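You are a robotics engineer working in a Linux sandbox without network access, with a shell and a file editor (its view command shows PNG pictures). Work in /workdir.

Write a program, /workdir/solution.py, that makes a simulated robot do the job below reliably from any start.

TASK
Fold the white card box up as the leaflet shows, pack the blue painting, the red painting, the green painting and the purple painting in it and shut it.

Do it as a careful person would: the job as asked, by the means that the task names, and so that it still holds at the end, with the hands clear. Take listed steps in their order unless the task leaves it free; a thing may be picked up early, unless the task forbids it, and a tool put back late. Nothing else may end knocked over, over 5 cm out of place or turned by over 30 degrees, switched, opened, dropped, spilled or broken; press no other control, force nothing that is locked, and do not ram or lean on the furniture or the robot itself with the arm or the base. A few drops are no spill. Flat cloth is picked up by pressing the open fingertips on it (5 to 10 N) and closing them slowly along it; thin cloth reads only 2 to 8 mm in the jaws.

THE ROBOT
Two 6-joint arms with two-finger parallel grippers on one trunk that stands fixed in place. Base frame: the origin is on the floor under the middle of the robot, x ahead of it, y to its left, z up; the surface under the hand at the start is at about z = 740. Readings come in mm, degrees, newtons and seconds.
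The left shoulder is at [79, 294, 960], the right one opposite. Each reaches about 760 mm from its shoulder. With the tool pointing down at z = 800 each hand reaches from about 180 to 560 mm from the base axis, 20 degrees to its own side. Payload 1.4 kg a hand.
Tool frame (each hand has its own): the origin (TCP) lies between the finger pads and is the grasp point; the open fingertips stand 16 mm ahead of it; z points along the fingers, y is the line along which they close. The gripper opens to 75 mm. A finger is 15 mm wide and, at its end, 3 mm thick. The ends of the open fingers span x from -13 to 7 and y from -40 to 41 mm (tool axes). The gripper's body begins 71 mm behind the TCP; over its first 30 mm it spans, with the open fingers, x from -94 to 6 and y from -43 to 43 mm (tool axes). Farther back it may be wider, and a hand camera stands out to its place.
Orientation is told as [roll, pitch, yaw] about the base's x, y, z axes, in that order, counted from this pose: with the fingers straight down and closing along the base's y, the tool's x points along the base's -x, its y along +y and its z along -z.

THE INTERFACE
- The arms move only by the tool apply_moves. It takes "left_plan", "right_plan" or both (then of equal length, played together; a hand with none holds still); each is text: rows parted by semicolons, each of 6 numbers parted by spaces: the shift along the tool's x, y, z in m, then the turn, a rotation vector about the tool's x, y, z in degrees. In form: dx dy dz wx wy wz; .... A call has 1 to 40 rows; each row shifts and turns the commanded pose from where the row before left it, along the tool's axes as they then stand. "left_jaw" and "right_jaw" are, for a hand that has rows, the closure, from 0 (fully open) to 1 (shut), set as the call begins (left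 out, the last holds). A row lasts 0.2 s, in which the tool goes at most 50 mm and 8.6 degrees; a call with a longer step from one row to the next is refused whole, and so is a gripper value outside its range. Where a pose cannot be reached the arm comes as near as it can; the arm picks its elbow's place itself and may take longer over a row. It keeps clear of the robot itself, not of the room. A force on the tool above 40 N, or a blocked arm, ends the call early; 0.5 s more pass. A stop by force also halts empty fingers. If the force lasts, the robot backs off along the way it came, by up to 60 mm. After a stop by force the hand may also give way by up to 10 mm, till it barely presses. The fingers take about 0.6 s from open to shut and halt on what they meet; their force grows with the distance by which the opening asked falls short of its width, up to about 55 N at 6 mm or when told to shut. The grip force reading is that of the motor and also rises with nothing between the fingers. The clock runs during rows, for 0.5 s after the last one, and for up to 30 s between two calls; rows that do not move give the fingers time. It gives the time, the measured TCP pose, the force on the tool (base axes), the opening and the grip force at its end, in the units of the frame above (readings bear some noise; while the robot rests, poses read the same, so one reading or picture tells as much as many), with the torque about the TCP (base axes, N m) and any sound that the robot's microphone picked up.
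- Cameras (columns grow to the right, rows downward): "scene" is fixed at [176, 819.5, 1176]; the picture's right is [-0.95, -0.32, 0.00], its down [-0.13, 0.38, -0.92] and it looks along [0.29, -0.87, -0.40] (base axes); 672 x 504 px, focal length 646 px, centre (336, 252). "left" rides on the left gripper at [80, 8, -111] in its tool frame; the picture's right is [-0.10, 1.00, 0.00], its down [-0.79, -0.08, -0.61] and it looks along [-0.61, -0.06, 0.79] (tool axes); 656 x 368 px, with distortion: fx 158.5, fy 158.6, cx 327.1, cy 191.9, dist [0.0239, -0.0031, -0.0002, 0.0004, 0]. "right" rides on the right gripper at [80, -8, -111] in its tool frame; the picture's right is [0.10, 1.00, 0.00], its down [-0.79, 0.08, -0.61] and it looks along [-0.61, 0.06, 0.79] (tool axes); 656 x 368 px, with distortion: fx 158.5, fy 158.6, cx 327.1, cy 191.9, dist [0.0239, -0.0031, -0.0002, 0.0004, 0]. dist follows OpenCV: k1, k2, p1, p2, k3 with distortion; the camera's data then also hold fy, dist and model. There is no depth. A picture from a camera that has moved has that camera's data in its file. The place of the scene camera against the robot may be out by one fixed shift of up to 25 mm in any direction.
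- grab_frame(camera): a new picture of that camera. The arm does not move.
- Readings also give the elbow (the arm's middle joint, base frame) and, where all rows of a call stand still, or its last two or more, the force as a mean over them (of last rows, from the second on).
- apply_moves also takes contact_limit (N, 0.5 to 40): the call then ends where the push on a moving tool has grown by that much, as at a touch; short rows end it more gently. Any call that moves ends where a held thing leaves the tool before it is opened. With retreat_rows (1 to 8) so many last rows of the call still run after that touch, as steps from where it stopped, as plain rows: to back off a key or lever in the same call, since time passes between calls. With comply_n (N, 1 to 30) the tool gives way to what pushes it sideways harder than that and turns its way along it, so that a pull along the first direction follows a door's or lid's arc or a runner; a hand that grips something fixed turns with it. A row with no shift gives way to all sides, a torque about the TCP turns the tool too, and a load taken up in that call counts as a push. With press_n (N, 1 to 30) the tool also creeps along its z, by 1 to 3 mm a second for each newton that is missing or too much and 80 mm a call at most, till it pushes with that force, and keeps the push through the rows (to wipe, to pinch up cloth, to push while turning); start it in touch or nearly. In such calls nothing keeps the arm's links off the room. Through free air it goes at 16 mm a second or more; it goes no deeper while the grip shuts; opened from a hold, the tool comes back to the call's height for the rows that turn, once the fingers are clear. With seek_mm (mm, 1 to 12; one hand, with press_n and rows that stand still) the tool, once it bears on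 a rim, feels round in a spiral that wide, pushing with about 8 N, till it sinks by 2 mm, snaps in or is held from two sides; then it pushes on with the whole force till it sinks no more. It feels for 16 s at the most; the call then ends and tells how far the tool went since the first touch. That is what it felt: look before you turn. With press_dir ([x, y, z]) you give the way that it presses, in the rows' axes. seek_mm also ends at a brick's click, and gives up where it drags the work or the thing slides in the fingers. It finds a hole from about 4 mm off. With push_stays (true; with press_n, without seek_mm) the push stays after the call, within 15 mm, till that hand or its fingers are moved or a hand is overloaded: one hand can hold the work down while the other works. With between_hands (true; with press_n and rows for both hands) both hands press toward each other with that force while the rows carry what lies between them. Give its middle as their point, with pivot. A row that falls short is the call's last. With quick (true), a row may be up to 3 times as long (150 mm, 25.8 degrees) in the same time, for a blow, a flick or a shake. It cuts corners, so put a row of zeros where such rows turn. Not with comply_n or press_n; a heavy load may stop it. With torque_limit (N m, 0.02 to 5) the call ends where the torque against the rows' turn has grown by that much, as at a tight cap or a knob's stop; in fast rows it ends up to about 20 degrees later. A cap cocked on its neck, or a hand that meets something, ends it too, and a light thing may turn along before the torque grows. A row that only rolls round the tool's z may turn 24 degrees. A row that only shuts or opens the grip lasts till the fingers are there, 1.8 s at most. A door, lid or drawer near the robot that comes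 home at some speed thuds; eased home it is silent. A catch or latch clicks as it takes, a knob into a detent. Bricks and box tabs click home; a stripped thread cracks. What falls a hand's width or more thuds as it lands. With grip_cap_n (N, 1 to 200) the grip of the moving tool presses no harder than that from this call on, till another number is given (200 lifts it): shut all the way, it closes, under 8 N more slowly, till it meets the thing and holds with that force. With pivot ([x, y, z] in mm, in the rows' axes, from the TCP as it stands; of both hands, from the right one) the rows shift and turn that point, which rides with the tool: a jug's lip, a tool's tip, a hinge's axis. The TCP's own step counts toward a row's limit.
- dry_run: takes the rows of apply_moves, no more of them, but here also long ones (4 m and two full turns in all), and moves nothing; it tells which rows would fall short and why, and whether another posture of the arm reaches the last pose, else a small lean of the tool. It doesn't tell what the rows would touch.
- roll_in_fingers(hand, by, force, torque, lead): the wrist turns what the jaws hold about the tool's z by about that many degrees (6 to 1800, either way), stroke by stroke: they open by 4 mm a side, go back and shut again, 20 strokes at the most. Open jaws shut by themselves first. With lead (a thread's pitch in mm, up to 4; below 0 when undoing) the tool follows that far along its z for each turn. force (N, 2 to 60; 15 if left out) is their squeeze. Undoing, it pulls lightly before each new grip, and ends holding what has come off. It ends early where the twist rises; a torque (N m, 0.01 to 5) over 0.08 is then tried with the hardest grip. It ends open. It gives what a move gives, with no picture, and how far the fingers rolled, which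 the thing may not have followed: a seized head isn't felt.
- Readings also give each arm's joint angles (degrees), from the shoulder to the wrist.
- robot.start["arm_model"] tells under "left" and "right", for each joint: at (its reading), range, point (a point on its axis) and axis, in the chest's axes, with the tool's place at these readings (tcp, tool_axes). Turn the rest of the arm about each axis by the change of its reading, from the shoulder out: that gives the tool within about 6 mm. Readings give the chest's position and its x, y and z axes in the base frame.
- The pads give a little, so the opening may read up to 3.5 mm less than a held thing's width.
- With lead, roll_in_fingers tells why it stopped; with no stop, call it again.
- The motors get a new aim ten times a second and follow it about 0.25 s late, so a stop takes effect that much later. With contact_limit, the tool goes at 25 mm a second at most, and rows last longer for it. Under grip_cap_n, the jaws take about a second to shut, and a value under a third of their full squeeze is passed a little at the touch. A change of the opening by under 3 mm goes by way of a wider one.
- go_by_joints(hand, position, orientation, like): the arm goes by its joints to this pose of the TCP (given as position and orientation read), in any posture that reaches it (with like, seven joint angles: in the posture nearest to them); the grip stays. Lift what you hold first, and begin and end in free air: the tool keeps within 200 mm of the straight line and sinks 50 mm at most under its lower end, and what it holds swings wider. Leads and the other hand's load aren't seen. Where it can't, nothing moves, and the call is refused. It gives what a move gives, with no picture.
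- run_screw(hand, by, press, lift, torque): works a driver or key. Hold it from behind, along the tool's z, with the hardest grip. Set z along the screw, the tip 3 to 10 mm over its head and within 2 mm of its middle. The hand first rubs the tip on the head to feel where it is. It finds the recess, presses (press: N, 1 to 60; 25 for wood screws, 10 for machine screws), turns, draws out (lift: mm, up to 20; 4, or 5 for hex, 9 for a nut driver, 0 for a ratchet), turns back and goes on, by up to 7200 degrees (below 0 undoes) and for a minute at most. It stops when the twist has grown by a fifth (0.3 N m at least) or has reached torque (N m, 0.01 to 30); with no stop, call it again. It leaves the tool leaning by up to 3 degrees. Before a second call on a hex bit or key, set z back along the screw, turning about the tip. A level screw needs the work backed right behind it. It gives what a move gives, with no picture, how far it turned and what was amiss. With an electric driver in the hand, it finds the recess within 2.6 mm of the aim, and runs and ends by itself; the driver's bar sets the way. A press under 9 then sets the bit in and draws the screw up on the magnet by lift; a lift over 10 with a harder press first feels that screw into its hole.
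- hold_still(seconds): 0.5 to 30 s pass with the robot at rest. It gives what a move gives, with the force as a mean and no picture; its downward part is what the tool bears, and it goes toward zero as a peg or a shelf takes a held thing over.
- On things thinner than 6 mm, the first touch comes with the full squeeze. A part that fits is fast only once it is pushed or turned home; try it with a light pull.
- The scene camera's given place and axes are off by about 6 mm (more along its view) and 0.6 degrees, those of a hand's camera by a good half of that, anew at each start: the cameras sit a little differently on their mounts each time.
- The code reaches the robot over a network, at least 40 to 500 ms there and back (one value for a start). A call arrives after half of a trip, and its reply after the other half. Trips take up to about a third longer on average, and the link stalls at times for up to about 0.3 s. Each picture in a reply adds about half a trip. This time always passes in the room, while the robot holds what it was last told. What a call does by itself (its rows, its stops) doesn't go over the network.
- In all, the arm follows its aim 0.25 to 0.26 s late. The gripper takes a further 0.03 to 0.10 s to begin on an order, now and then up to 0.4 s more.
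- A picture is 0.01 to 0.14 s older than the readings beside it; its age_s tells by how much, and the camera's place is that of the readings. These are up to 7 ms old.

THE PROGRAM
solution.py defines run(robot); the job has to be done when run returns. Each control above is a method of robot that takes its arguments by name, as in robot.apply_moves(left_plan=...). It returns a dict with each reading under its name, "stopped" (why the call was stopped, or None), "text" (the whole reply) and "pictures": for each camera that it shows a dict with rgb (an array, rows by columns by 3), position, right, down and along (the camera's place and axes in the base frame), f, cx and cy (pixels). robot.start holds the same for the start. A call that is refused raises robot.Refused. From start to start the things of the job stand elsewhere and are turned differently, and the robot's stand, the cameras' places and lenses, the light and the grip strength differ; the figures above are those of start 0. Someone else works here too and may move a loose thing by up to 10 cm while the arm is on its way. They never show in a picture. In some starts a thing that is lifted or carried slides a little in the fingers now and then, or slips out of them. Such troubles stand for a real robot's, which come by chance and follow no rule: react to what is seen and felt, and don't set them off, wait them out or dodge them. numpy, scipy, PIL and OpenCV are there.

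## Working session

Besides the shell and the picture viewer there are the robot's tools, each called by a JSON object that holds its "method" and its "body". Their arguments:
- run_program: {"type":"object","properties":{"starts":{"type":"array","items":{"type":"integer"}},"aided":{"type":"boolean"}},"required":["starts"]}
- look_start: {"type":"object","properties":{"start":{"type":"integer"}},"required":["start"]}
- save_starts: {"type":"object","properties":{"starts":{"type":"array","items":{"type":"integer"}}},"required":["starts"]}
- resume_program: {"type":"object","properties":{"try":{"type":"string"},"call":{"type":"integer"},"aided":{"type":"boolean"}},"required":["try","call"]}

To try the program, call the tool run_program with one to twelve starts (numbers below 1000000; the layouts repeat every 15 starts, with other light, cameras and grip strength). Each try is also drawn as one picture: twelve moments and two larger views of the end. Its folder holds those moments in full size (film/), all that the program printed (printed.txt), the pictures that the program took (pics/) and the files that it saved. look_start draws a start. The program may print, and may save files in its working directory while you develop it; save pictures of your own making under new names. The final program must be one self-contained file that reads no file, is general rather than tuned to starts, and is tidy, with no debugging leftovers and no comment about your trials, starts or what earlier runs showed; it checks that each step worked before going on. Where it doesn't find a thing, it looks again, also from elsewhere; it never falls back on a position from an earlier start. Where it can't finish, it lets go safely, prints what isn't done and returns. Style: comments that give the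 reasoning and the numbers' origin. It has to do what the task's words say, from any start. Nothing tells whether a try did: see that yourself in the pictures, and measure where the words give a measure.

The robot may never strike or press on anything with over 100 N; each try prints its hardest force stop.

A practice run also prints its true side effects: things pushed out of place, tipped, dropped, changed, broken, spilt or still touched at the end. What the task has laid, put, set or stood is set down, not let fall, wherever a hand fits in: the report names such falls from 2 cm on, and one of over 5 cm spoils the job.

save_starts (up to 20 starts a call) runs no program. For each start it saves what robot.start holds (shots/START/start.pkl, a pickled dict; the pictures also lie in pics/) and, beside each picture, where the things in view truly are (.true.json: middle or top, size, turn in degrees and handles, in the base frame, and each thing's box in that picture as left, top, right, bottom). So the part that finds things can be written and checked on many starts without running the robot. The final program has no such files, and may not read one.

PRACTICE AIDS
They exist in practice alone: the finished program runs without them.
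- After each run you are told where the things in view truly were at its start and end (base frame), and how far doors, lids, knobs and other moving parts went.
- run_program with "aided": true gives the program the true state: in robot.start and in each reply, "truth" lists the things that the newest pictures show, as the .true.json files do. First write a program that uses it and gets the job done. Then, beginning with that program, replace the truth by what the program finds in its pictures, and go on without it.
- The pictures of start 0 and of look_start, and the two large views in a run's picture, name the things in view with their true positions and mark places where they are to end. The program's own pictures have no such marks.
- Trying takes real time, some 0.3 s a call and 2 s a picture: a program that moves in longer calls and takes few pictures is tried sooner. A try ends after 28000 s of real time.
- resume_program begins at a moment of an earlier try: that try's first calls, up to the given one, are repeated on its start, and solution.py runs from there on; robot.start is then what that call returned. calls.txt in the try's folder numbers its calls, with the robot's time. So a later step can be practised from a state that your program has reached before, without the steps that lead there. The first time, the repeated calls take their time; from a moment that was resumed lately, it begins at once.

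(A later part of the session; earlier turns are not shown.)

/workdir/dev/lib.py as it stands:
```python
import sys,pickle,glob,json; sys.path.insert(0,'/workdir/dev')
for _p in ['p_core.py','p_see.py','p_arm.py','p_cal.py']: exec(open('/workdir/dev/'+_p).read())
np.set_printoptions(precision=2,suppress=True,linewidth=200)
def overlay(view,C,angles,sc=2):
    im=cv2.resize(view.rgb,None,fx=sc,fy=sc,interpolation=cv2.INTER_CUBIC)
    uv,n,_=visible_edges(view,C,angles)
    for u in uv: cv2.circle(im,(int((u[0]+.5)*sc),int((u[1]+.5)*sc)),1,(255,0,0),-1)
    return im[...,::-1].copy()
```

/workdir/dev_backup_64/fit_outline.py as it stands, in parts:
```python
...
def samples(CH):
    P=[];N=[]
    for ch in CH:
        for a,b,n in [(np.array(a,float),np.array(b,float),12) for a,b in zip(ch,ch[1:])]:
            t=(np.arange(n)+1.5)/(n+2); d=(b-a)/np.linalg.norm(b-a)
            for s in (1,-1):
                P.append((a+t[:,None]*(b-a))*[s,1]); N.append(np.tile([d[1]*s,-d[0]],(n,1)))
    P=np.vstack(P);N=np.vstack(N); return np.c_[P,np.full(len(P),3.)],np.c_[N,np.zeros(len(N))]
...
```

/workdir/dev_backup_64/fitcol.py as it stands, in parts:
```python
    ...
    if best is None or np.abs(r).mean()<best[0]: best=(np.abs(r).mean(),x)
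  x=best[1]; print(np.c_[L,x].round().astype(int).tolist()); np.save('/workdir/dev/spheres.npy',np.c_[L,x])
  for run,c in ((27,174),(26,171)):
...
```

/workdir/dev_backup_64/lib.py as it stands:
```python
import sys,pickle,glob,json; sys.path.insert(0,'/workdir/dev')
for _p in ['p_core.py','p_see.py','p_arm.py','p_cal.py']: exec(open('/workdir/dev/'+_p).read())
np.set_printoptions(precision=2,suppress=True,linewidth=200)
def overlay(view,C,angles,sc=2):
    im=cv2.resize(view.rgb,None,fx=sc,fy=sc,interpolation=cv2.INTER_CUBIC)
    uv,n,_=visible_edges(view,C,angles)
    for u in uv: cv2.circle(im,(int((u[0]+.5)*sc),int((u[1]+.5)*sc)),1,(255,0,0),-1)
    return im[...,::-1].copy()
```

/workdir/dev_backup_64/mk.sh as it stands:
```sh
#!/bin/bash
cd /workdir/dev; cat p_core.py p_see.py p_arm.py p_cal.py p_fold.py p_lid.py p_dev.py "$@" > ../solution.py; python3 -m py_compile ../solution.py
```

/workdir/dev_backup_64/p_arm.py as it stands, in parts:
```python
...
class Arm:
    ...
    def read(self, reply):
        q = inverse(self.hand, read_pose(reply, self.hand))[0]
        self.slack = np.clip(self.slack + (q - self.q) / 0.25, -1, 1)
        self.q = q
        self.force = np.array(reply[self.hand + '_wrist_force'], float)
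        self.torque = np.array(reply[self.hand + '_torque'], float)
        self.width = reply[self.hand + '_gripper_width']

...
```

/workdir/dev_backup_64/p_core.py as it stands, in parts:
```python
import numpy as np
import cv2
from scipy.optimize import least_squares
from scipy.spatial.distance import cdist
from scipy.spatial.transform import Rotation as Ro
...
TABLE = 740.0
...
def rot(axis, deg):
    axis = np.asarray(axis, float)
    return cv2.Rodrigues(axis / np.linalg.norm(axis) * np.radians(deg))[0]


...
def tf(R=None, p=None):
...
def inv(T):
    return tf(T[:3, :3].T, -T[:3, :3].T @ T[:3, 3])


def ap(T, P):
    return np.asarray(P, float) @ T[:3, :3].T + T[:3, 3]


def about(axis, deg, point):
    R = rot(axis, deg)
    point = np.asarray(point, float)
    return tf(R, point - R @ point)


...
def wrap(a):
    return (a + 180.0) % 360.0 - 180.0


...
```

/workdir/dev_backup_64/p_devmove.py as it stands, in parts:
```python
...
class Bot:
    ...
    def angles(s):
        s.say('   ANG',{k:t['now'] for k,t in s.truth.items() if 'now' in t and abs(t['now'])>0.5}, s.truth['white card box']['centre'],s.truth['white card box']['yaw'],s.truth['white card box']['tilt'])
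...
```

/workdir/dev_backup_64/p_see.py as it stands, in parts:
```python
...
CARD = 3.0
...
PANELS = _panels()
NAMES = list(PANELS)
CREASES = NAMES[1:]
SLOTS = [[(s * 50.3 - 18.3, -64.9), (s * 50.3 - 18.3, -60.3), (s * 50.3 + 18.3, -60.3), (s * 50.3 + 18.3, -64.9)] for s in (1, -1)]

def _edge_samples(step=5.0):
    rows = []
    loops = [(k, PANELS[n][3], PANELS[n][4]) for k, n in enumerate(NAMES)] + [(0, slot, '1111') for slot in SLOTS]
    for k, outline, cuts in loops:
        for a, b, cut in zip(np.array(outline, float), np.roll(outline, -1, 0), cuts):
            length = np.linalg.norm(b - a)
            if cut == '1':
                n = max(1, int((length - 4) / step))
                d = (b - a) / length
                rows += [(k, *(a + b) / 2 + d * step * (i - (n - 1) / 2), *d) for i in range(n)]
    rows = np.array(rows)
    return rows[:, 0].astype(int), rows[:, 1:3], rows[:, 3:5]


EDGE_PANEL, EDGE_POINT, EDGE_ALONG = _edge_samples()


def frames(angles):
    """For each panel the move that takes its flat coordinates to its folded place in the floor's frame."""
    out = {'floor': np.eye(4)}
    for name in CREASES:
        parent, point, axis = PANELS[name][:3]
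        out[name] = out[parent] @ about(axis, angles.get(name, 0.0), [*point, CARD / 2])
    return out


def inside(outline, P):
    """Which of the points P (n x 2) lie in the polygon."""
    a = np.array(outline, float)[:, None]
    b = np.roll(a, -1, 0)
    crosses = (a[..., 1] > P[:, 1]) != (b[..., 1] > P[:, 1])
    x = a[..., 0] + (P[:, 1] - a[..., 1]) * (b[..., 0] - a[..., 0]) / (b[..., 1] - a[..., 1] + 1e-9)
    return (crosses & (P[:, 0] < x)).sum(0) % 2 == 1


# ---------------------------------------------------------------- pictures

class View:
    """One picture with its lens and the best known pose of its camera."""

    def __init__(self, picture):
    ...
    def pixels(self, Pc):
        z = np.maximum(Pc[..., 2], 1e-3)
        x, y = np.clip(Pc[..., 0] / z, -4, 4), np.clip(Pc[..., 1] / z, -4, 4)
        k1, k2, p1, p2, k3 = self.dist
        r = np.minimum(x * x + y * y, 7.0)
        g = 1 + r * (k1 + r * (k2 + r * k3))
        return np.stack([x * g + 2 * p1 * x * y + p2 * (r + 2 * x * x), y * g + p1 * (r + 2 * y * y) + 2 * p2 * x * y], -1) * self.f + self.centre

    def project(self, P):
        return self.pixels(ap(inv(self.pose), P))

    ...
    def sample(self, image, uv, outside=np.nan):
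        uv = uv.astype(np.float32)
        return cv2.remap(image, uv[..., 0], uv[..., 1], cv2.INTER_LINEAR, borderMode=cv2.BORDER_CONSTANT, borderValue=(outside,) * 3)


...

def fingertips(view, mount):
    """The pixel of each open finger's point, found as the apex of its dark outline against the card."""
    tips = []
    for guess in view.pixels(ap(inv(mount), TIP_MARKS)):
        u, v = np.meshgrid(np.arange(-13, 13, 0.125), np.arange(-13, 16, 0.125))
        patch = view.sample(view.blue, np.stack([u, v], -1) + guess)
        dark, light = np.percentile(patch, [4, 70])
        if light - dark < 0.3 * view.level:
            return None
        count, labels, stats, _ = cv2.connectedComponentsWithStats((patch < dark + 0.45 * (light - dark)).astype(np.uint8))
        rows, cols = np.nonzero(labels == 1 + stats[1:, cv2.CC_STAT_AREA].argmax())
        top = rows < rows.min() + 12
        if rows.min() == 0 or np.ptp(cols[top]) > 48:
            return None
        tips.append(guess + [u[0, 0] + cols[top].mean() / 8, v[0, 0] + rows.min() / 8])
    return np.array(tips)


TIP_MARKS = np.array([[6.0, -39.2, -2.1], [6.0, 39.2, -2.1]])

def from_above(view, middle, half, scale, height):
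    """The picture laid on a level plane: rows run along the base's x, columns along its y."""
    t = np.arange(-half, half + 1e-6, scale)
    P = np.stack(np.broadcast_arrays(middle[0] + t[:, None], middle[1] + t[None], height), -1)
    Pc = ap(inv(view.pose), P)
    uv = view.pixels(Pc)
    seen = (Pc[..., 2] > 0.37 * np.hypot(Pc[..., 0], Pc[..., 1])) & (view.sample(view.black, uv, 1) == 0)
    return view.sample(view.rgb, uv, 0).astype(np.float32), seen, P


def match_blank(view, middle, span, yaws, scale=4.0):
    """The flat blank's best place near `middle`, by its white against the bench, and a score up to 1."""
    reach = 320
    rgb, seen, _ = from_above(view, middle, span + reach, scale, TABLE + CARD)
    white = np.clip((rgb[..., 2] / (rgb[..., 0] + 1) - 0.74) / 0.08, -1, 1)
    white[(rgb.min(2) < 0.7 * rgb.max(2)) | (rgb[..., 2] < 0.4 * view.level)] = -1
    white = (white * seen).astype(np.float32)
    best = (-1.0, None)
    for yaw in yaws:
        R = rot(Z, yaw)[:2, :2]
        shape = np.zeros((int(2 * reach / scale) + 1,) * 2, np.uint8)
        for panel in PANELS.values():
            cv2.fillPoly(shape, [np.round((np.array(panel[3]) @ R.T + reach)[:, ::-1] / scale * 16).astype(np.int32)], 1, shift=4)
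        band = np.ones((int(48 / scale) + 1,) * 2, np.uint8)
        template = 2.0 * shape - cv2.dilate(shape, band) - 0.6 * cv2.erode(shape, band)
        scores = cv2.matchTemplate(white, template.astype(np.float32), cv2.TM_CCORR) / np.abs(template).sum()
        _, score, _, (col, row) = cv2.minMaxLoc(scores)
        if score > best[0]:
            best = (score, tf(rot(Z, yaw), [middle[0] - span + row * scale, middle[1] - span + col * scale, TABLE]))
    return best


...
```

View /tmp/a.png

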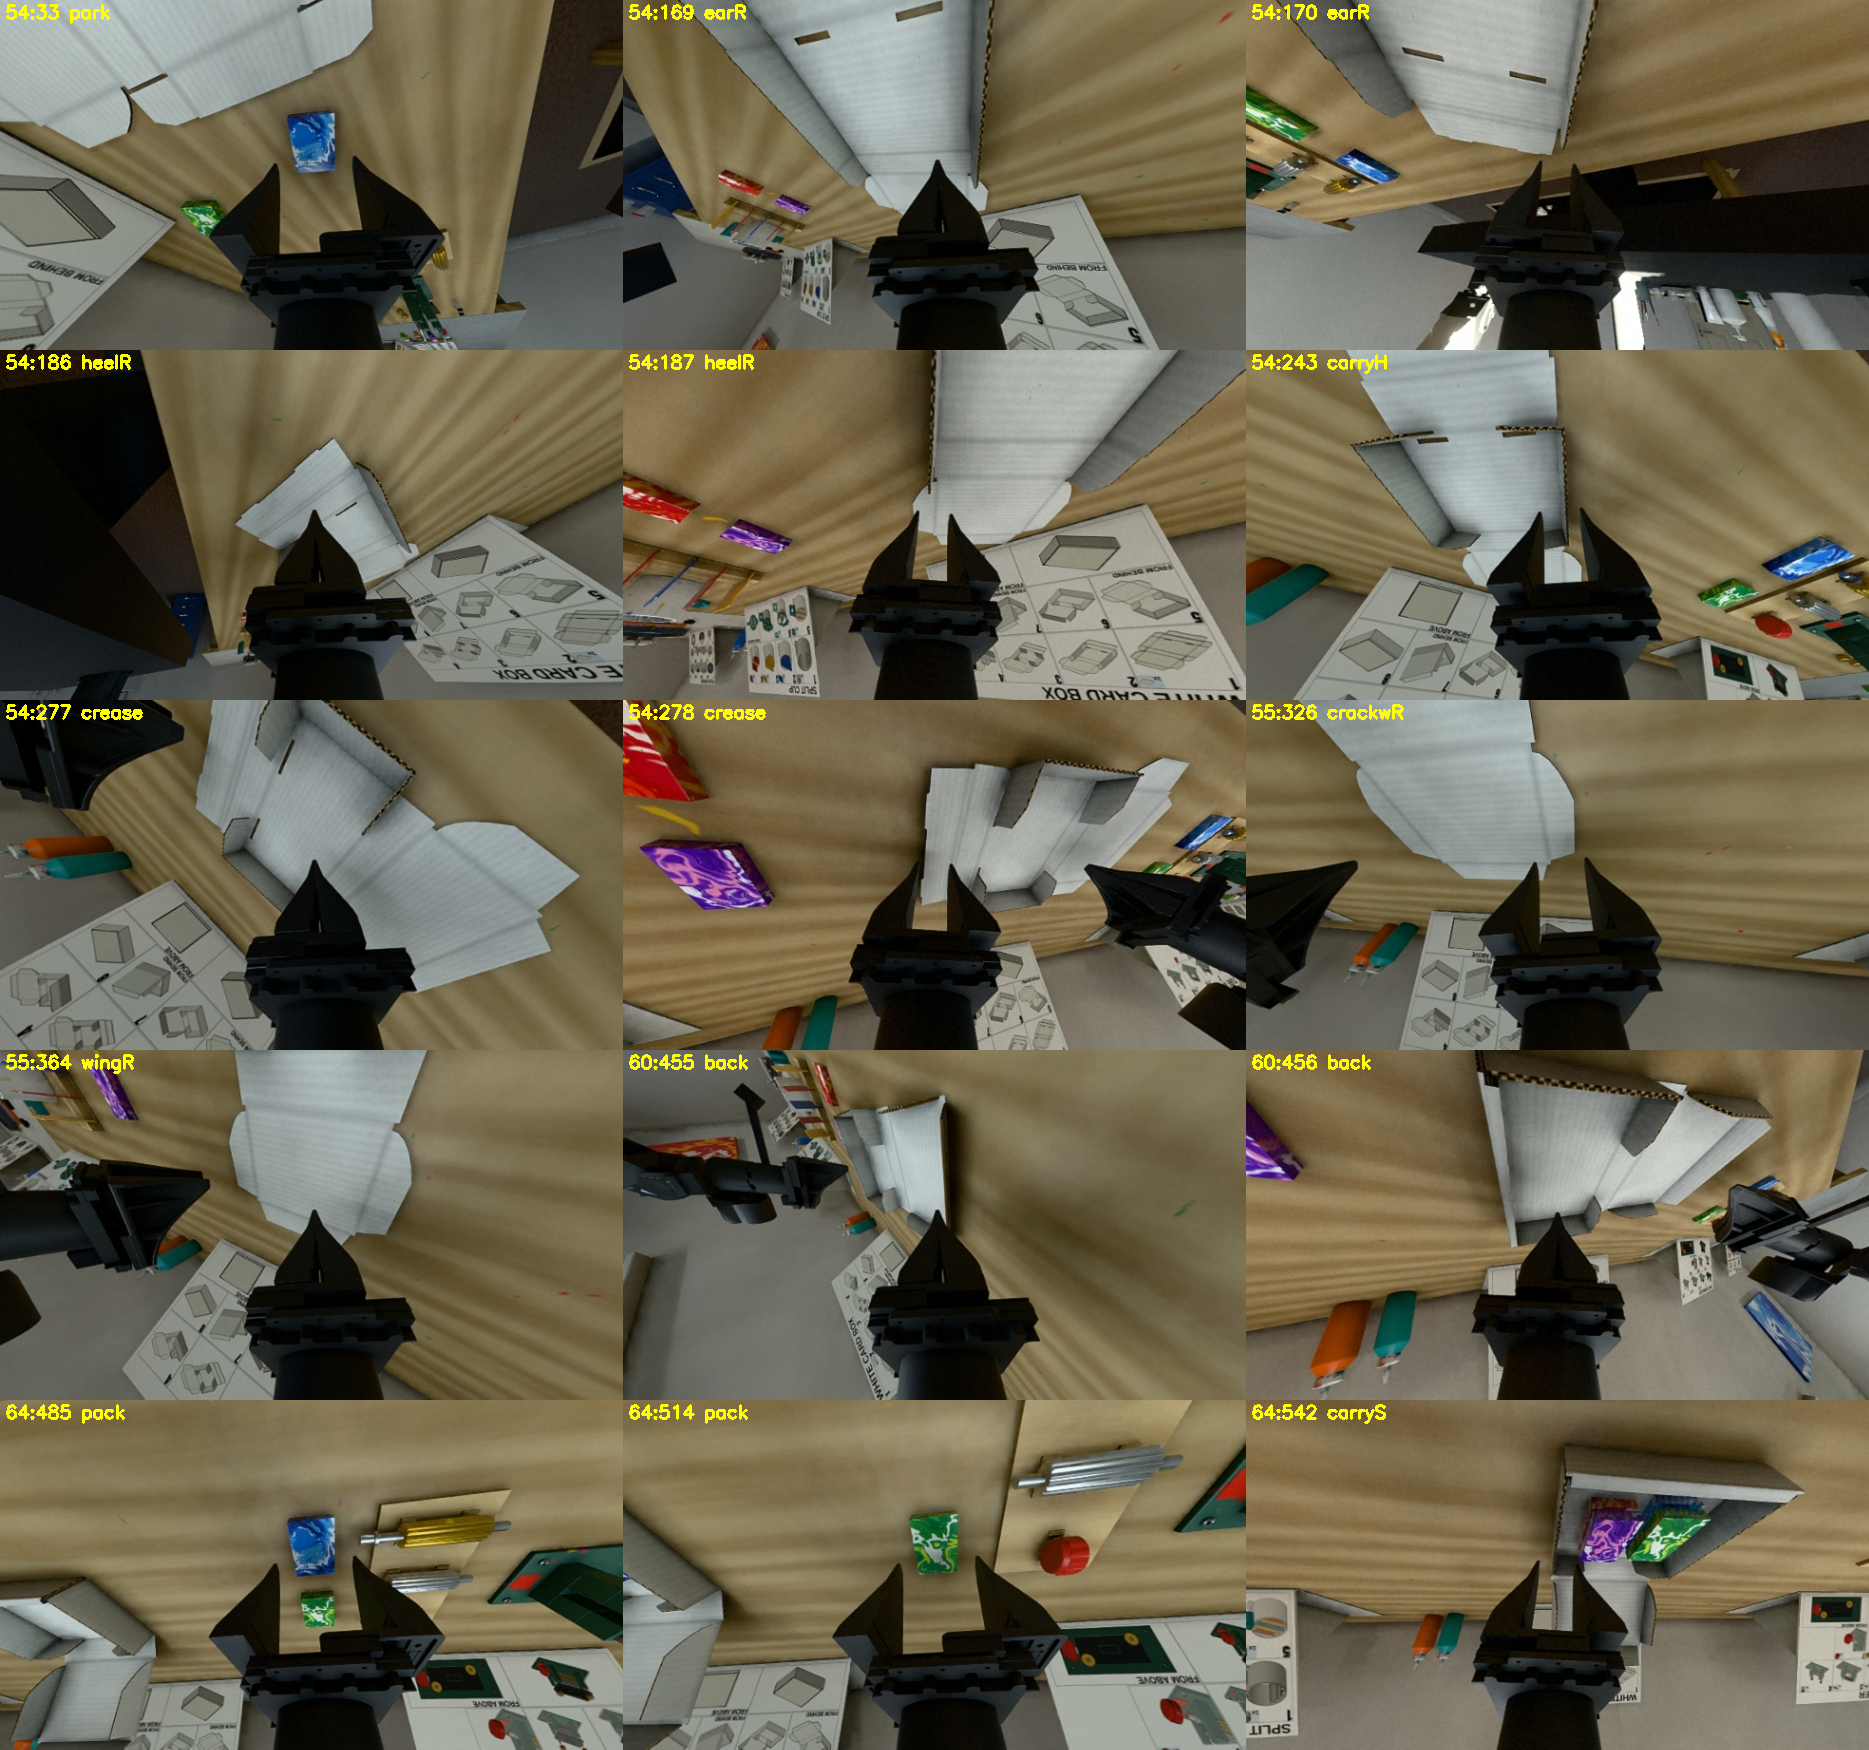

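{"method": "save_starts", "body": {"starts": [15,16,17,18,19,20,21,22,23,24,25,26,27,28,29]}}

```text
shots/15: start.pkl, pics/000_scene.true.json, pics/000_right.true.json, pics/000_left.true.json
shots/16: start.pkl, pics/000_scene.true.json, pics/000_right.true.json, pics/000_left.true.json
shots/17: start.pkl, pics/000_scene.true.json, pics/000_right.true.json, pics/000_left.true.json
shots/18: start.pkl, pics/000_scene.true.json, pics/000_right.true.json, pics/000_left.true.json
shots/19: start.pkl, pics/000_scene.true.json, pics/000_right.true.json, pics/000_left.true.json
shots/20: start.pkl, pics/000_scene.true.json, pics/000_right.true.json, pics/000_left.true.json
shots/21: start.pkl, pics/000_scene.true.json, pics/000_right.true.json, pics/000_left.true.json
shots/22: start.pkl, pics/000_scene.true.json, pics/000_right.true.json, pics/000_left.true.json
shots/23: start.pkl, pics/000_scene.true.json, pics/000_right.true.json, pics/000_left.true.json
shots/24: start.pkl, pics/000_scene.true.json, pics/000_right.true.json, pics/000_left.true.json
shots/25: start.pkl, pics/000_scene.true.json, pics/000_right.true.json, pics/000_left.true.json
shots/26: start.pkl, pics/000_scene.true.json, pics/000_right.true.json, pics/000_left.true.json
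shots/27: start.pkl, pics/000_scene.true.json, pics/000_right.true.json, pics/000_left.true.json
shots/28: start.pkl, pics/000_scene.true.json, pics/000_right.true.json, pics/000_left.true.json
shots/29: start.pkl, pics/000_scene.true.json, pics/000_right.true.json, pics/000_left.true.json
```

```bash
cd /workdir/dev; cat > t_col.py <<'E'
from lib import *
import os
for s in range(30):
    if not os.path.exists('../shots/%d'%s): continue
    st=pickle.load(open('../shots/%d/start.pkl'%s,'rb')); out=[]
    T={}
    for cam in ('scene','left','right'):
        for t in json.load(open('../shots/%d/pics/000_%s.true.json'%(s,cam)))['things']: T[t['name']]=t
    b=T['white card box']; B=tf(rot(Z,b['yaw']),[*b['centre'][:2],740])
    for cam in ('scene','left','right'):
        v=View(st['pictures'][cam])
        g=np.stack(np.meshgrid(np.arange(-60,61,10),np.arange(-120,200,10),[3]),-1).reshape(-1,3)
        h=np.stack(np.meshgrid([-190,-175,175,190],np.arange(-120,200,10),[0]),-1).reshape(-1,3)
        r=[]
        for P in (g,h):
            uv=v.project(ap(B,P))[None]; c=v.sample(v.rgb.astype(np.float32),uv)[0]; c=c[~np.isnan(c[:,0])&(v.sample(v.black,uv,1)[0]==0)]
            r+=[np.median(c[:,2]),np.median(c[:,2]/(c[:,0]+1)),np.median(c[:,1]/(c[:,0]+1))] if len(c) else [0,0,0]
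        out.append('%3.0f %.2f %.2f / %3.0f %.2f %.2f'%tuple(r))
    print(s,' | '.join(out), np.round(st['pictures']['scene']['position']))
E
python3 t_col.py
```

```text
0 158 0.88 0.93 /  80 0.56 0.80 | 201 1.00 1.01 /  95 0.62 0.85 | 171 0.95 0.98 /  81 0.61 0.82 [ 176.  820. 1176.]
1 183 0.99 1.01 /  74 0.56 0.84 | 191 1.00 1.03 /  83 0.59 0.86 | 171 1.00 1.03 /  76 0.60 0.86 [  29.  692. 1204.]
2 188 1.05 1.02 /  87 0.63 0.85 | 172 1.06 1.02 /  88 0.67 0.86 | 187 1.13 1.05 /  94 0.71 0.89 [  52.  769. 1145.]
3 203 1.07 1.07 /  90 0.65 0.90 | 205 0.93 0.98 /  90 0.55 0.82 | 214 1.01 1.01 / 103 0.66 0.86 [ 130. -585. 1180.]
4 187 0.98 0.99 /  88 0.61 0.84 | 184 1.06 1.03 /  84 0.64 0.86 | 161 0.95 0.97 /  72 0.59 0.81 [ 279.  754. 1178.]
5 214 1.03 1.00 / 101 0.64 0.84 | 179 1.03 1.01 /  87 0.65 0.86 | 233 1.05 1.03 / 112 0.66 0.87 [ 152. -723. 1032.]
6 245 1.09 1.07 / 126 0.73 0.91 | 201 1.02 1.02 / 100 0.67 0.87 | 247 1.33 1.19 / 126 0.86 1.02 [ 263. -858. 1049.]
7 200 0.99 0.99 /  98 0.62 0.84 | 254 1.00 1.00 / 142 0.68 0.89 | 237 1.07 1.07 / 118 0.69 0.90 [ 138.  801. 1094.]
8 212 0.97 0.99 / 109 0.66 0.86 | 210 0.89 0.93 / 103 0.57 0.78 | 252 1.00 1.00 / 134 0.66 0.86 [   6. -986. 1138.]
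9 199 0.97 0.98 /  84 0.56 0.82 | 197 0.96 0.99 /  84 0.56 0.82 | 197 0.97 0.99 /  90 0.61 0.83 [   5.  687. 1192.]
10 174 0.99 1.00 /  73 0.57 0.83 | 157 0.93 0.95 /  80 0.58 0.80 | 183 0.93 0.94 /  88 0.56 0.79 [ 160. 1125. 1283.]
11 180 0.99 1.01 /  75 0.56 0.83 | 179 1.00 1.01 /  80 0.59 0.84 | 190 1.00 1.01 /  85 0.59 0.84 [ -17.  729. 1199.]
12 218 0.97 1.02 / 101 0.61 0.85 | 234 1.01 1.01 / 113 0.65 0.86 | 193 1.02 1.01 /  96 0.65 0.86 [ 268. -779. 1141.]
13 188 1.03 1.05 / 116 0.77 0.92 | 168 1.06 1.06 /  76 0.62 0.89 | 180 0.98 1.01 /  84 0.61 0.86 [ 250. -804. 1083.]
14 170 0.92 0.96 /  78 0.56 0.80 | 192 0.95 0.97 /  93 0.56 0.80 | 167 0.89 0.92 /  78 0.54 0.77 [   66. -1062.  1264.]
15 166 0.90 0.95 /  63 0.48 0.77 | 189 0.97 0.99 /  80 0.54 0.81 | 177 1.16 1.14 /  77 0.69 0.95 [ 262.  859. 1081.]
16 226 0.91 0.95 / 103 0.56 0.79 | 188 0.89 0.94 /  83 0.54 0.78 | 194 0.98 0.99 /  94 0.62 0.84 [ 250. -715. 1171.]
17 162 0.91 0.94 /  75 0.55 0.79 | 157 0.99 1.00 /  75 0.59 0.83 | 179 0.99 1.00 /  85 0.59 0.83 [  79.  803. 1041.]
18 216 0.98 1.00 /  96 0.58 0.83 | 191 1.05 1.03 /  89 0.65 0.86 | 191 0.91 0.95 /  92 0.57 0.80 [ 367.  795. 1262.]
19 174 0.93 0.96 /  74 0.54 0.79 | 214 1.01 1.02 /  96 0.61 0.86 | 197 0.97 0.99 /  88 0.59 0.83 [-100.  970. 1318.]
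20 168 0.96 1.00 /  79 0.59 0.85 | 168 0.96 0.99 /  78 0.58 0.84 | 173 0.96 0.99 /  77 0.56 0.83 [ -26. 1093. 1338.]
21 227 1.05 1.04 / 112 0.67 0.88 | 175 1.00 1.01 /  82 0.62 0.86 | 230 1.03 1.02 / 118 0.67 0.87 [   16. -1569.  1404.]
22 177 0.99 1.00 /  82 0.61 0.83 | 229 1.02 1.01 / 100 0.62 0.84 | 194 1.02 1.02 /  93 0.62 0.84 [   1. -676. 1056.]
23 195 0.99 1.00 / 143 0.81 0.94 | 205 1.05 1.04 / 103 0.69 0.88 | 186 1.12 1.06 /  98 0.71 0.89 [-105. 1089. 1115.]
24 208 0.97 0.99 /  88 0.57 0.82 | 241 1.08 1.06 / 113 0.67 0.89 | 225 0.97 0.99 / 102 0.62 0.84 [ 300.  802. 1191.]
25 189 1.00 1.01 /  92 0.62 0.86 | 201 0.95 0.98 /  93 0.60 0.83 | 167 0.95 0.97 /  82 0.58 0.82 [ -18.  689. 1193.]
26 188 0.95 0.99 /  92 0.58 0.84 | 193 1.03 1.03 /  91 0.63 0.87 | 198 1.04 1.03 /  94 0.65 0.87 [ 230.  891. 1157.]
27 192 0.96 0.99 /  87 0.59 0.82 | 166 0.96 0.99 /  77 0.58 0.81 | 195 1.00 1.01 /  96 0.62 0.84 [-111. -962. 1212.]
28 197 1.01 1.03 /  86 0.60 0.86 | 175 1.06 1.06 /  79 0.64 0.89 | 200 1.03 1.03 /  90 0.63 0.87 [  90.  657. 1084.]
29 160 0.94 0.98 /  68 0.53 0.80 | 170 0.96 0.98 /  82 0.57 0.81 | 154 0.94 0.97 /  73 0.57 0.81 [ 145.  779. 1235.]
```

```bash
cd /workdir/dev; cp p_see.py old_see.py; python3 - <<'E'
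s=open('p_see.py').read()
head=s[:s.index("def _edge_samples")]
new='''def _edge_samples(step=5.0):
    """Points along the cut edges and the creases: panel, flat place, direction, and whether the edge is cut."""
    rows = []
    loops = [(k, PANELS[n][3], PANELS[n][4]) for k, n in enumerate(NAMES)] + [(0, slot, '1111') for slot in SLOTS]
    for k, outline, cuts in loops:
        _, point, axis = PANELS[NAMES[k]][:3]
        for a, b, cut in zip(np.array(outline, float), np.roll(outline, -1, 0), cuts):
            length = np.linalg.norm(b - a)
            if cut == '1' or (k and np.allclose((np.array([a, b]) - point) @ axis[1::-1], 0)):
                n = max(1, int((length - 4) / step))
                d = (b - a) / length
                rows += [(k, *(a + b) / 2 + d * step * (i - (n - 1) / 2), *d, cut == '1') for i in range(n)]
    rows = np.array(rows)
    return rows[:, 0].astype(int), rows[:, 1:3], rows[:, 3:5], rows[:, 5] > 0


def _borders():
    """Each panel's convex hull as eight half planes (x, y, offset), negative inside."""
    out = np.tile([0.0, 0.0, -1.0], (len(NAMES), 8, 1))
    for k, name in enumerate(NAMES):
        planes = ConvexHull(PANELS[name][3]).equations
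        out[k, :len(planes)] = planes
    return out


def _rim(name):
    """A panel's outline in pieces so short that the lens leaves them straight."""
    outline = np.array(PANELS[name][3], float)
    P = np.vstack([np.linspace(a, b, 1 + int(np.linalg.norm(b - a) / 20), endpoint=False) for a, b in zip(outline, np.roll(outline, -1, 0))])
    return np.c_[P, np.full(len(P), CARD / 2)]


def lineage(name):
    return [name] + (lineage(PANELS[name][0]) if PANELS[name][0] else [])


EDGE_PANEL, EDGE_POINT, EDGE_ALONG, EDGE_CUT = _edge_samples()
BORDERS, RIMS = _borders(), [_rim(name) for name in NAMES]
PARENT = np.array([NAMES.index(PANELS[name][0] or name) for name in NAMES])
MOVES = np.array([[crease in lineage(name) for crease in NAMES] for name in NAMES])


def frames(angles):
    """For each panel the move that takes its flat coordinates to its folded place in the floor's frame."""
    out = {'floor': np.eye(4)}
    for name in CREASES:
        parent, point, axis = PANELS[name][:3]
        out[name] = out[parent] @ about(axis, angles.get(name, 0.0), [*point, CARD / 2])
    return out


def placed(B, angles):
    return B @ np.array(list(frames(angles).values()))


def yaw_of(B):
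    return np.degrees(np.arctan2(B[1, 0], B[0, 0]))


def flat_pose(x, y, yaw):
    return tf(rot(Z, yaw), [x, y, TABLE])


def slid(B, step):
    """The pose moved over the bench by (x, y, yaw)."""
    return tf(rot(Z, step[2]) @ B[:3, :3], B[:3, 3] + [step[0], step[1], 0])


# ---------------------------------------------------------------- pictures

BENCH = np.array([1.0, 0.84, 0.61])


class View:
    """One picture, with its lens and the best known pose of its camera. `tint` is the bench's colour in this camera."""

    def __init__(self, picture, tint=None, pose=None):
        axes = np.array([picture['right'], picture['down'], picture['along']], float).T
        self.pose = tf(Ro.from_matrix(axes).as_matrix(), picture['position']) if pose is None else pose
        self.f = np.array([picture['f'], picture.get('fy', picture['f'])], float)
        self.centre = np.array([picture['cx'], picture['cy']], float)
        self.dist = np.array(picture.get('dist', np.zeros(5)), float)
        rgb = np.asarray(picture['rgb'], np.float32)
        self.level = float(np.percentile(rgb[..., 2], 97))
        black = (rgb.max(2) < max(45, 0.3 * self.level)).astype(np.uint8)
        self.black = cv2.dilate(cv2.morphologyEx(black, cv2.MORPH_OPEN, np.ones((7, 7), np.uint8)), np.ones((5, 5), np.uint8))
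        self.rgb = rgb
        if tint is None:
            colours, seen, _ = from_above(self, (470, 0), (210, 400), 10, TABLE)
            tint = np.median(colours[seen] / (colours[seen][:, :1] + 1), 0)
        self.tint = tint
        self.rgb = rgb * (BENCH / tint).astype(np.float32)
        self.blue = cv2.GaussianBlur(rgb[..., 2], (0, 0), 0.6)
        soft = cv2.GaussianBlur(self.rgb, (0, 0), 0.8) + 3
        self.pale = soft[..., 2] / soft[..., 0]
        card = np.clip((self.pale - 0.76) / 0.1, -1, 1) * (self.black == 0) * (soft.min(2) > 0.4 * soft.max(2))
        card = cv2.resize(card.astype(np.float32), None, fx=1 / 3, fy=1 / 3, interpolation=cv2.INTER_AREA)
        P = self.on_level(3 * np.indices(card.shape)[::-1].reshape(2, -1).T + 1, TABLE).reshape(*card.shape, 3)
        self.card = np.where((np.abs(P[..., 0] - 470) < 280) & (np.abs(P[..., 1]) < 480), card, np.minimum(card, 0))

    def project(self, P, pose=None):
        Pc = ap(inv(self.pose if pose is None else pose), P)
        z = np.maximum(Pc[..., 2], np.hypot(Pc[..., 0], Pc[..., 1]) / 4 + 1e-6)
        x, y = Pc[..., 0] / z, Pc[..., 1] / z
        k1, k2, p1, p2, k3 = self.dist
        r = np.minimum(x * x + y * y, 7.0)
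        g = 1 + r * (k1 + r * (k2 + r * k3))
        return np.stack([x * g + 2 * p1 * x * y + p2 * (r + 2 * x * x), y * g + p1 * (r + 2 * y * y) + 2 * p2 * x * y], -1) * self.f + self.centre

    def rays(self, uv):
        K = np.array([[self.f[0], 0, self.centre[0]], [0, self.f[1], self.centre[1]], [0, 0, 1]])
        xy = cv2.undistortPoints(np.asarray(uv, float).reshape(-1, 1, 2), K, self.dist).reshape(-1, 2)
        return np.c_[xy, np.ones(len(xy))]

    def on_level(self, uv, height):
        """Where these pixels' rays meet a level plane; far away if they don't."""
        d = self.rays(uv) @ self.pose[:3, :3].T
        return self.pose[:3, 3] + d * (self.pose[2, 3] - height) / np.maximum(-d[:, 2:], 1e-3)

    def sample(self, image, uv, outside=np.nan):
        uv = uv.astype(np.float32)
        return cv2.remap(image, uv[..., 0], uv[..., 1], cv2.INTER_LINEAR, borderMode=cv2.BORDER_CONSTANT, borderValue=(outside,) * 3)

    def shows(self, P):
        return self.sample(self.black, self.project(P), 1) == 0


def from_above(view, middle, half, scale, height):
    """The picture laid on a level plane: rows run along the base's x, columns along its y."""
    u, v = (np.arange(-h, h + 1e-6, scale) for h in half)
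    P = np.stack(np.broadcast_arrays(middle[0] + u[:, None], middle[1] + v[None], height), -1)
    return view.sample(view.rgb, view.project(P), 0), view.shows(P), P


def visible_edges(view, pose, F, panels):
    """The samples of these panels that a camera at `pose` should see as an edge: panel, point, pixel and outward normal in the picture.

    A cut edge is taken on the face that looks at the camera. A crease counts where it is an outline, with both its panels on one side of the line of sight.
    """
    index = np.flatnonzero(panels[EDGE_PANEL])
    k, cut, eye = EDGE_PANEL[index], EDGE_CUT[index], pose[:3, 3]
    G, flat_out = F[k], EDGE_ALONG[index, ::-1] * [1, -1]
    P = np.einsum('kij,kj->ki', G[:, :3, :2], EDGE_POINT[index]) + G[:, :3, 2] * CARD / 2 + G[:, :3, 3]
    along, out, parent_out = (np.einsum('kij,kj->ki', M[:, :3, :2], d) for M, d in ((G, EDGE_ALONG[index]), (G, flat_out), (F[PARENT[k]], flat_out)))
    sight = eye - P
    across = np.cross(along, sight)
    across /= np.linalg.norm(across, axis=1)[:, None] + 1e-9
    a, b = (across * out).sum(1), (across * parent_out).sum(1)
    across *= np.sign(a)[:, None]
    P = P + CARD / 2 * np.where(cut[:, None], G[:, :3, 2] * np.sign((sight * G[:, :3, 2]).sum(1))[:, None], across)
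    keep = np.where(cut, np.abs(a) > 0.08, a * b < 0) & view.shows(ap(view.pose @ inv(pose), P)[None])[0]
    k, cut, P, along, across = k[keep], cut[keep], P[keep], along[keep], across[keep]
    Q, e = ((points[None] - F[:, None, :3, 3]) @ F[:, :3, :3] - CARD / 2 * Z for points in (P, eye[None]))
    t = Q[..., 2] / (Q[..., 2] - e[..., 2] + 1e-9)
    hit = Q[..., :2] + t[..., None] * (e - Q)[..., :2]
    covered = (t > 0) & (t < 1) & ((hit @ BORDERS[..., :2].transpose(0, 2, 1) + BORDERS[:, None, :, 2]).max(2) < 1.0)
    covered[k, np.arange(len(k))] = False
    covered[PARENT[k], np.arange(len(k))] &= cut
    free = ~covered.any(0)
    uv, ahead, aside = view.project(np.array([P, P + 0.1 * along, P + 0.1 * across])[:, free], pose)
    normal = (ahead - uv)[:, ::-1] * [1, -1]
    normal *= (np.sign(((aside - uv) * normal).sum(1)) / (np.linalg.norm(normal, axis=1) + 1e-12))[:, None]
    return k[free], P[free], uv, normal


def edge_steps(view, uv, normal, reach):
    """How much it looks like the card's end, at half-pixel offsets out to `reach` across each sample.

    Toward the bench or a brown cut edge the blue light and the paleness fall; toward other card the light may also rise.
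    """
    s = np.arange(-reach - 1, reach + 1.01, 0.5)
    points = uv[:, None] + s[None, :, None] * normal[:, None]
    blue, pale = view.sample(view.blue, points), np.minimum(view.sample(view.pale, points), 1.0)
    blue[view.sample(view.black, points, 1) > 0] = np.nan
    fall = (blue[:, :-4] - blue[:, 4:]) / (np.maximum(blue[:, :-4], blue[:, 4:]) + 0.25 * view.level)
    on_card = np.clip((pale[:, :-4] - 0.66) / 0.12, 0, 1)
    return s[2:-2], np.nan_to_num(on_card * (np.maximum(fall, -0.6 * fall * (pale[:, 4:] > 0.78)) + 0.4 * np.maximum(pale[:, :-4] - pale[:, 4:], 0)))


def cover(view, F):
    """How much more card than bench lies within the box's outline, in patches of 5 x 5 pixels."""
    mask = np.zeros(view.card.shape, np.uint8)
    uv = view.project(np.vstack([ap(T, rim) for T, rim in zip(F, RIMS)]))
    for rim in np.split(np.round((uv - 1) / 3 * 8).astype(np.int32), np.cumsum([len(rim) for rim in RIMS])[:-1]):
        cv2.fillPoly(mask, [rim], 1, shift=3)
    return float(view.card[mask > 0].sum()) * 9 / 25


def agreement(views, B, angles, panels, reach=1.5):
    """Edge samples of these panels that the pictures bear out, less those that they don't, plus a share of the covered card."""
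    F, total = placed(B, angles), 0.0
    for view in views:
        uv, normal = visible_edges(view, view.pose, F, panels)[2:]
        total += 0.3 * cover(view, F)
        if len(uv):
            total += (np.clip(edge_steps(view, uv, normal, reach)[1].max(1) / 0.14, 0, 1) - 0.5).sum()
    return total


def nudge(C, x):
    """The pose turned about its own origin by x[:3] degrees and shifted by x[3:6] mm."""
    return tf(cv2.Rodrigues(np.radians(x[:3]))[0] @ C[:3, :3], C[:3, 3] + x[3:6])


class Fit:
    """The box's place, its creases and the cameras' poses, drawn to the edges in some pictures by robust least squares.

    `box` (mm, degrees), `creases` (name: degrees) and `camera` (degrees, mm) give how far each may be off; panels of `skip` are left out.
    Afterwards hits and samples count each panel's edge samples that were found and looked for, and spread tells how well each crease is known.
    """

    def __init__(self, views, B, angles, creases, box=(8, 3), camera=(0.25, 0.8), skip=(), reaches=(10, 6, 3, 2, 2)):
        prior = np.r_[box[0], box[0], box[1], [creases.get(name, 0) for name in CREASES], np.tile(np.repeat(camera, 3), len(views))]
        prior, n = np.diag(1 / (prior ** 2 + 1e-6)), 3 + len(CREASES)
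        panels, x, H = ~MOVES[:, [NAMES.index(name) for name in skip]].any(1), np.zeros(len(prior)), prior
        for reach in (*reaches, None):
            self.B, self.angles = slid(B, x), {name: angles.get(name, 0.0) + d for name, d in zip(CREASES, x[3:])}
            self.cameras = [nudge(view.pose, d) for view, d in zip(views, x[n:].reshape(-1, 6))]
            k, miss, J = (np.concatenate(part) for part in zip(*(self.measure(views, i, panels, reach or 2) for i in range(len(views)))))
            found, step = np.isfinite(miss), np.zeros(len(x))
            for _ in range(6 if reach else 0):
                w = 1 / (1 + ((miss + J @ step)[found] / (reach / 4)) ** 2) ** 2 / 0.9 ** 2
                H = J[found].T @ (J[found] * w[:, None]) + prior
                step = -np.linalg.solve(H, J[found].T @ (w * miss[found]) + prior @ x)
            x = x + step
        self.hits, self.samples = (dict(zip(NAMES, np.bincount(some, minlength=len(NAMES)))) for some in (k[np.abs(miss) < 1.0], k))
        spread = np.sqrt(np.diag(np.linalg.inv(H)))
        self.spread, self.doubt = dict(zip(CREASES, spread[3:])), max(spread[0], spread[1], 2 * spread[2])
        self.found = sum(self.hits.values())
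        self.share = self.found / (len(k) + 1e-9)

    def measure(self, views, i, panels, reach):
        """For each edge sample in one picture: its panel, how many pixels the model lies beyond the edge, and how that changes with each unknown."""
        view, pose, F = views[i], self.cameras[i], placed(self.B, self.angles)
        k, P, uv, normal = visible_edges(view, pose, F, panels)
        J = np.zeros((len(k), 3 + len(CREASES) + 6 * len(views)))
        if not len(k):
            return k, np.zeros(0), J
        s, step = edge_steps(view, uv, normal, reach)
        rows = np.arange(len(k))
        j = np.clip((np.minimum(step, 0.35) * (1 - 0.5 * (s / reach) ** 2) + 0.2 * step).argmax(1), 1, len(s) - 2)
        j = np.clip(j + np.sign(step[rows, j + 1] - step[rows, j - 1]).astype(int) * (np.maximum(step[rows, j + 1], step[rows, j - 1]) > step[rows, j]), 1, len(s) - 2)
        a, b, c = step[rows, j - 1], step[rows, j], step[rows, j + 1]
        miss = np.where(b > 0.07, -s[j] - 0.25 * np.clip((a - c) / (a - 2 * b + c - 1e-9), -2, 2), np.nan)
        g = ((view.project(P + 0.01 * np.eye(3)[:, None], pose) - uv) * normal).sum(2).T / 0.01

        def turning(point):
            return np.radians(np.cross(P - point, g))
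        J[:, :2], J[:, 2] = g[:, :2], turning(self.B[:3, 3])[:, 2]
        for m, name in enumerate(CREASES, 1):
            J[:, 2 + m] = MOVES[k, m] * (turning(ap(F[m], [*PANELS[name][1], CARD / 2])) @ F[m, :3, :3] @ PANELS[name][2])
        J[:, 3 + len(CREASES) + 6 * i:][:, :6] = -np.c_[turning(pose[:3, 3]), g]
        return k, miss, J


def search_box(views, B, angles):
    """Places near B, best first, at which the box's outline covers most card. A loose thing may have been moved by 10 cm."""
    F = placed(np.eye(4), angles)

    def score(x):
        return sum(cover(view, slid(B, x) @ F) for view in views)
    places = []
    for x in sorted(itertools.product(range(-120, 121, 40), range(-120, 121, 40), range(-36, 37, 18)), key=score)[:-5:-1]:
        for size in (16, 8, 4, 2):
            for _ in range(6):
                x, last = max((x + size * np.array(d) * [1, 1, 0.45] for d in STRIDES), key=score), x
                if np.allclose(x, last):
                    break
        places.append(slid(B, x))
    return places


STRIDES = [d for d in sorted(itertools.product((0, 1, -1), repeat=3), key=np.count_nonzero) if np.count_nonzero(d) < 3]


def scan(views, B, angles, ranges):
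    """The angles with those creases set, within their ranges, as the pictures bear out best; the expected ones win a near tie."""
    panels = MOVES[:, [NAMES.index(name) for name in ranges]].any(1)
    step = 3 if len(ranges) == 1 else 5
    options = [{**angles, **dict(zip(ranges, values))} for values in itertools.product(*(np.arange(low, high + 1, step) for low, high in ranges.values()))]
    return max([angles] + options, key=lambda option: agreement(views, B, option, panels, step / 2) + 3 * (option is angles))


'''
tail=s[s.index("def fingertips"):s.index("def from_above")]
tail=tail.replace("view.pixels(ap(inv(mount), TIP_MARKS))","view.project(TIP_MARKS, mount)")
tail+='''def match_blank(view, middle, span, yaws, scale=4.0):
    """The flat blank's best place near `middle`, by its white against the bench, and a score up to 1."""
    reach = 320
    rgb, seen, _ = from_above(view, middle, (span + reach,) * 2, scale, TABLE + CARD)
    white = np.clip((rgb[..., 2] / (rgb[..., 0] + 1) - 0.77) / 0.08, -1, 1)
    white[(rgb.min(2) < 0.7 * rgb.max(2)) | (rgb[..., 2] < 0.4 * view.level)] = -1
    white = (white * seen).astype(np.float32)
    best = (-1.0, None)
    for yaw in yaws:
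        R = rot(Z, yaw)[:2, :2]
        shape = np.zeros((int(2 * reach / scale) + 1,) * 2, np.uint8)
        for panel in PANELS.values():
            cv2.fillPoly(shape, [np.round((np.array(panel[3]) @ R.T + reach)[:, ::-1] / scale * 16).astype(np.int32)], 1, shift=4)
        band = np.ones((int(48 / scale) + 1,) * 2, np.uint8)
        template = 2.0 * shape - cv2.dilate(shape, band) - 0.6 * cv2.erode(shape, band)
        scores = cv2.matchTemplate(white, template.astype(np.float32), cv2.TM_CCORR) / np.abs(template).sum()
        _, score, _, (col, row) = cv2.minMaxLoc(scores)
        if score > best[0]:
            best = (score, flat_pose(middle[0] - span + row * scale, middle[1] - span + col * scale, yaw))
    return best
'''
open('p_see.py','w').write(head+new+tail)
c=open('p_core.py').read()
c=c.replace("import numpy as np\n","import itertools\n\nimport numpy as np\n").replace("from scipy.spatial.distance","from scipy.spatial import ConvexHull\nfrom scipy.spatial.distance")
open('p_core.py','w').write(c)
E
cat > lib.py <<'E'
import sys,pickle,glob,json,time,os; sys.path.insert(0,'/workdir/dev')
for _p in ['p_core.py','p_see.py','p_arm.py','p_cal.py']+['p_paint.py']*os.path.exists('/workdir/dev/p_paint.py'): exec(compile(open('/workdir/dev/'+_p).read(),_p,'exec'))
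np.set_printoptions(precision=1,suppress=True,linewidth=200)
ALL=np.ones(len(NAMES),bool)
def overlay(view,B,angles,pose=None,sc=2):
    im=cv2.resize(np.clip(view.rgb,0,255).astype(np.uint8),None,fx=sc,fy=sc,interpolation=cv2.INTER_CUBIC)
    k,P,uv,n=visible_edges(view,view.pose if pose is None else pose,placed(B,angles),ALL)
    if len(k):
        e=edge_steps(view,uv,n,1)[1].max(1)
        for u,v in zip(uv,e): cv2.circle(im,(int((u[0]+.5)*sc),int((u[1]+.5)*sc)),2,(0,200,0) if v>0.07 else (255,0,0),-1)
    return im[...,::-1].copy()
def sheet(ims,cols,sc=1):
    ims=[cv2.resize(i,None,fx=sc,fy=sc,interpolation=cv2.INTER_AREA) for i in ims]
    H=max(i.shape[0] for i in ims);W=max(i.shape[1] for i in ims)
    S=np.zeros((H*((len(ims)+cols-1)//cols),W*cols,3),np.uint8)
    for k,im in enumerate(ims): S[k//cols*H:k//cols*H+im.shape[0],k%cols*W:k%cols*W+im.shape[1]]=im
    cv2.imwrite('/tmp/a.png',S)
_T={}
def tints(start):
    if start not in _T: _T[start]={c:View(p).tint for c,p in pickle.load(open('/workdir/shots/%d/start.pkl'%start,'rb'))['pictures'].items()}
    return _T[start]
def snap(f):
    d=pickle.load(open(f,'rb')); d['view']=View(d['pic'],d['tint'] if 'tint' in d else tints(int(f.split('start')[1].split('/')[0]))[d['cam']],d['pose']); d['n']=int(f.split('snap_')[1][:-4]); return d
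def groups(run):
    out=[];last=-9
    for f in sorted(glob.glob('/workdir/runs/%03d_*/snap_*.pkl'%run),key=lambda f:int(f.split('snap_')[1][:-4])):
        n=int(f.split('snap_')[1][:-4])
        if n!=last+1: out.append([])
        out[-1].append(f); last=n
    return out
E
cat > t_fit.py <<'E'
from lib import *
ims=[]
for run in (54,55,57,60,64):
  for g in groups(run):
    D=[snap(f) for f in g]; H=[d for d in D if d['cam']!='scene']
    if not H or D[0]['tag'] in ('','park','pack'): continue
    d=D[-1]; ang=d['ang']; t=time.time()
    F=Fit([h['view'] for h in H],d['B'],ang,{n:5 for n in CREASES}); t=time.time()-t
    b=d['truth']['white card box']
    print(run,D[0]['n'],d['tag'],len(H),'%.2fs'%t,'hits %d %.2f doubt %.1f'%(F.found,F.share,F.doubt),F.B[:2,3]-b['centre'][:2],'%.1f'%wrap(yaw_of(F.B)-b['yaw']),' '.join('%s%+.0f(%.0f,%d/%d)'%(n,F.angles[n]-ang.get(n,0),F.spread[n],F.hits[n],F.samples[n]) for n in CREASES if abs(F.angles[n]-ang.get(n,0))>2.5 or F.hits[n]<0.5*F.samples[n]-3))
    if '%d:%d'%(run,D[0]['n']) in sys.argv: ims+=[overlay(h['view'],F.B,F.angles,c) for h,c in zip(H,F.cameras)]
if ims: sheet(ims,2,0.7)
E
python3 t_fit.py 54:277 60:455 64:551 64:563
```

```text
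54 80 crackR 2 0.04s hits 435 0.99 doubt 0.8 [-0.9  2.9] 0.6 
54 98 crackL 2 0.04s hits 443 0.99 doubt 0.8 [-1.8  2.6] 0.5 
54 117 sideR 2 0.04s hits 431 0.99 doubt 0.8 [-1.9  2. ] 0.6 
54 139 sideL 2 0.05s hits 393 0.94 doubt 0.7 [-2.1  2.7] 0.5 
54 159 carryR 1 0.02s hits 176 0.97 doubt 1.2 [-1.   2.9] 0.3 
54 169 earR 2 0.04s hits 296 0.92 doubt 0.8 [-1.9  3.4] 0.5 
54 186 heelR 2 0.03s hits 290 0.90 doubt 0.9 [-3.   3.9] 0.5 
54 201 carryL 1 0.02s hits 167 0.75 doubt 1.2 [-2.4  3.6] 0.4 earR+4(0,2/29)
54 211 earL 2 0.04s hits 292 0.89 doubt 0.8 [-1.4  3.4] 1.0 
54 228 heelL 2 0.05s hits 318 0.85 doubt 0.8 [-1.5  3.7] 1.0 
54 243 carryH 1 0.02s hits 136 0.89 doubt 1.2 [-1.6  3. ] -0.1 earL+4(0,4/10)
54 252 heave 2 0.04s hits 330 0.75 doubt 0.8 [-2.5  2.9] -0.2 sideR+4(0,38/75) heelL-3(2,14/20)
54 268 carryF 1 0.02s hits 147 0.80 doubt 1.1 [-2.6  3.1] 0.6 
54 277 crease 2 0.04s hits 414 0.90 doubt 0.8 [-1.5  2.3] 0.4 
55 317 carryW 1 0.02s hits 114 0.73 doubt 1.3 [0.1 2.4] 0.3 front+1(1,2/41) heelR-4(1,16/19)
55 326 crackwR 2 0.03s hits 161 0.99 doubt 0.9 [-2.7  1.8] 0.9 
55 345 crackwL 2 0.03s hits 169 0.99 doubt 0.9 [-1.   1.5] 0.2 
55 364 wingR 2 0.04s hits 174 1.00 doubt 0.9 [-2.2  1.9] 0.5 
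55 385 wingL 2 0.04s hits 282 0.79 doubt 0.8 [-2.7  2.5] 0.5 sideR+5(1,12/26)
57 386 wingL 2 0.04s hits 272 0.75 doubt 0.8 [-2.9  2.4] 0.6 sideR+5(1,14/28) heelR+1(1,15/38)
57 410 carryP 1 0.02s hits 139 0.75 doubt 1.3 [2.5 9.3] 0.4 front-4(1,4/6) sideR-3(1,33/43) sideL+7(1,24/25) heelL-3(1,8/15) wingR-0(5,5/21) wingL+4(3,18/20)
57 419 heaveP 2 0.05s hits 271 0.65 doubt 0.8 [0.4 2.8] 0.4 wingL+6(0,21/89)
60 436 flap 2 0.07s hits 322 0.75 doubt 1.0 [-0.5  4. ] 1.0 sideR+4(1,12/13) wingL+6(1,35/75)
60 455 back 2 0.05s hits 329 0.65 doubt 0.9 [1.3 4.5] 0.9 back-3(1,15/21) lid+3(2,0/0) flap+6(2,52/55) sideR+6(1,21/37) heelL-3(1,30/52) wingL+5(1,27/90)
64 542 carryS 1 0.02s hits 131 0.59 doubt 2.0 [ 2.3 10.2] 0.2 front-5(2,0/34) sideL+10(2,24/25) heelL-5(2,9/16) wingR-6(1,13/27) wingL+6(1,20/23)
64 551 shut 2 0.04s hits 206 0.62 doubt 1.7 [-0.9  2.6] 0.3 front+0(2,0/42) flap-3(3,74/78) sideR+3(2,13/14) wingL+0(1,20/70)
64 563 shut 2 0.04s hits 151 0.85 doubt 0.9 [-0.4  1.2] 0.6 front+0(2,0/9) lid+3(1,18/24)
```

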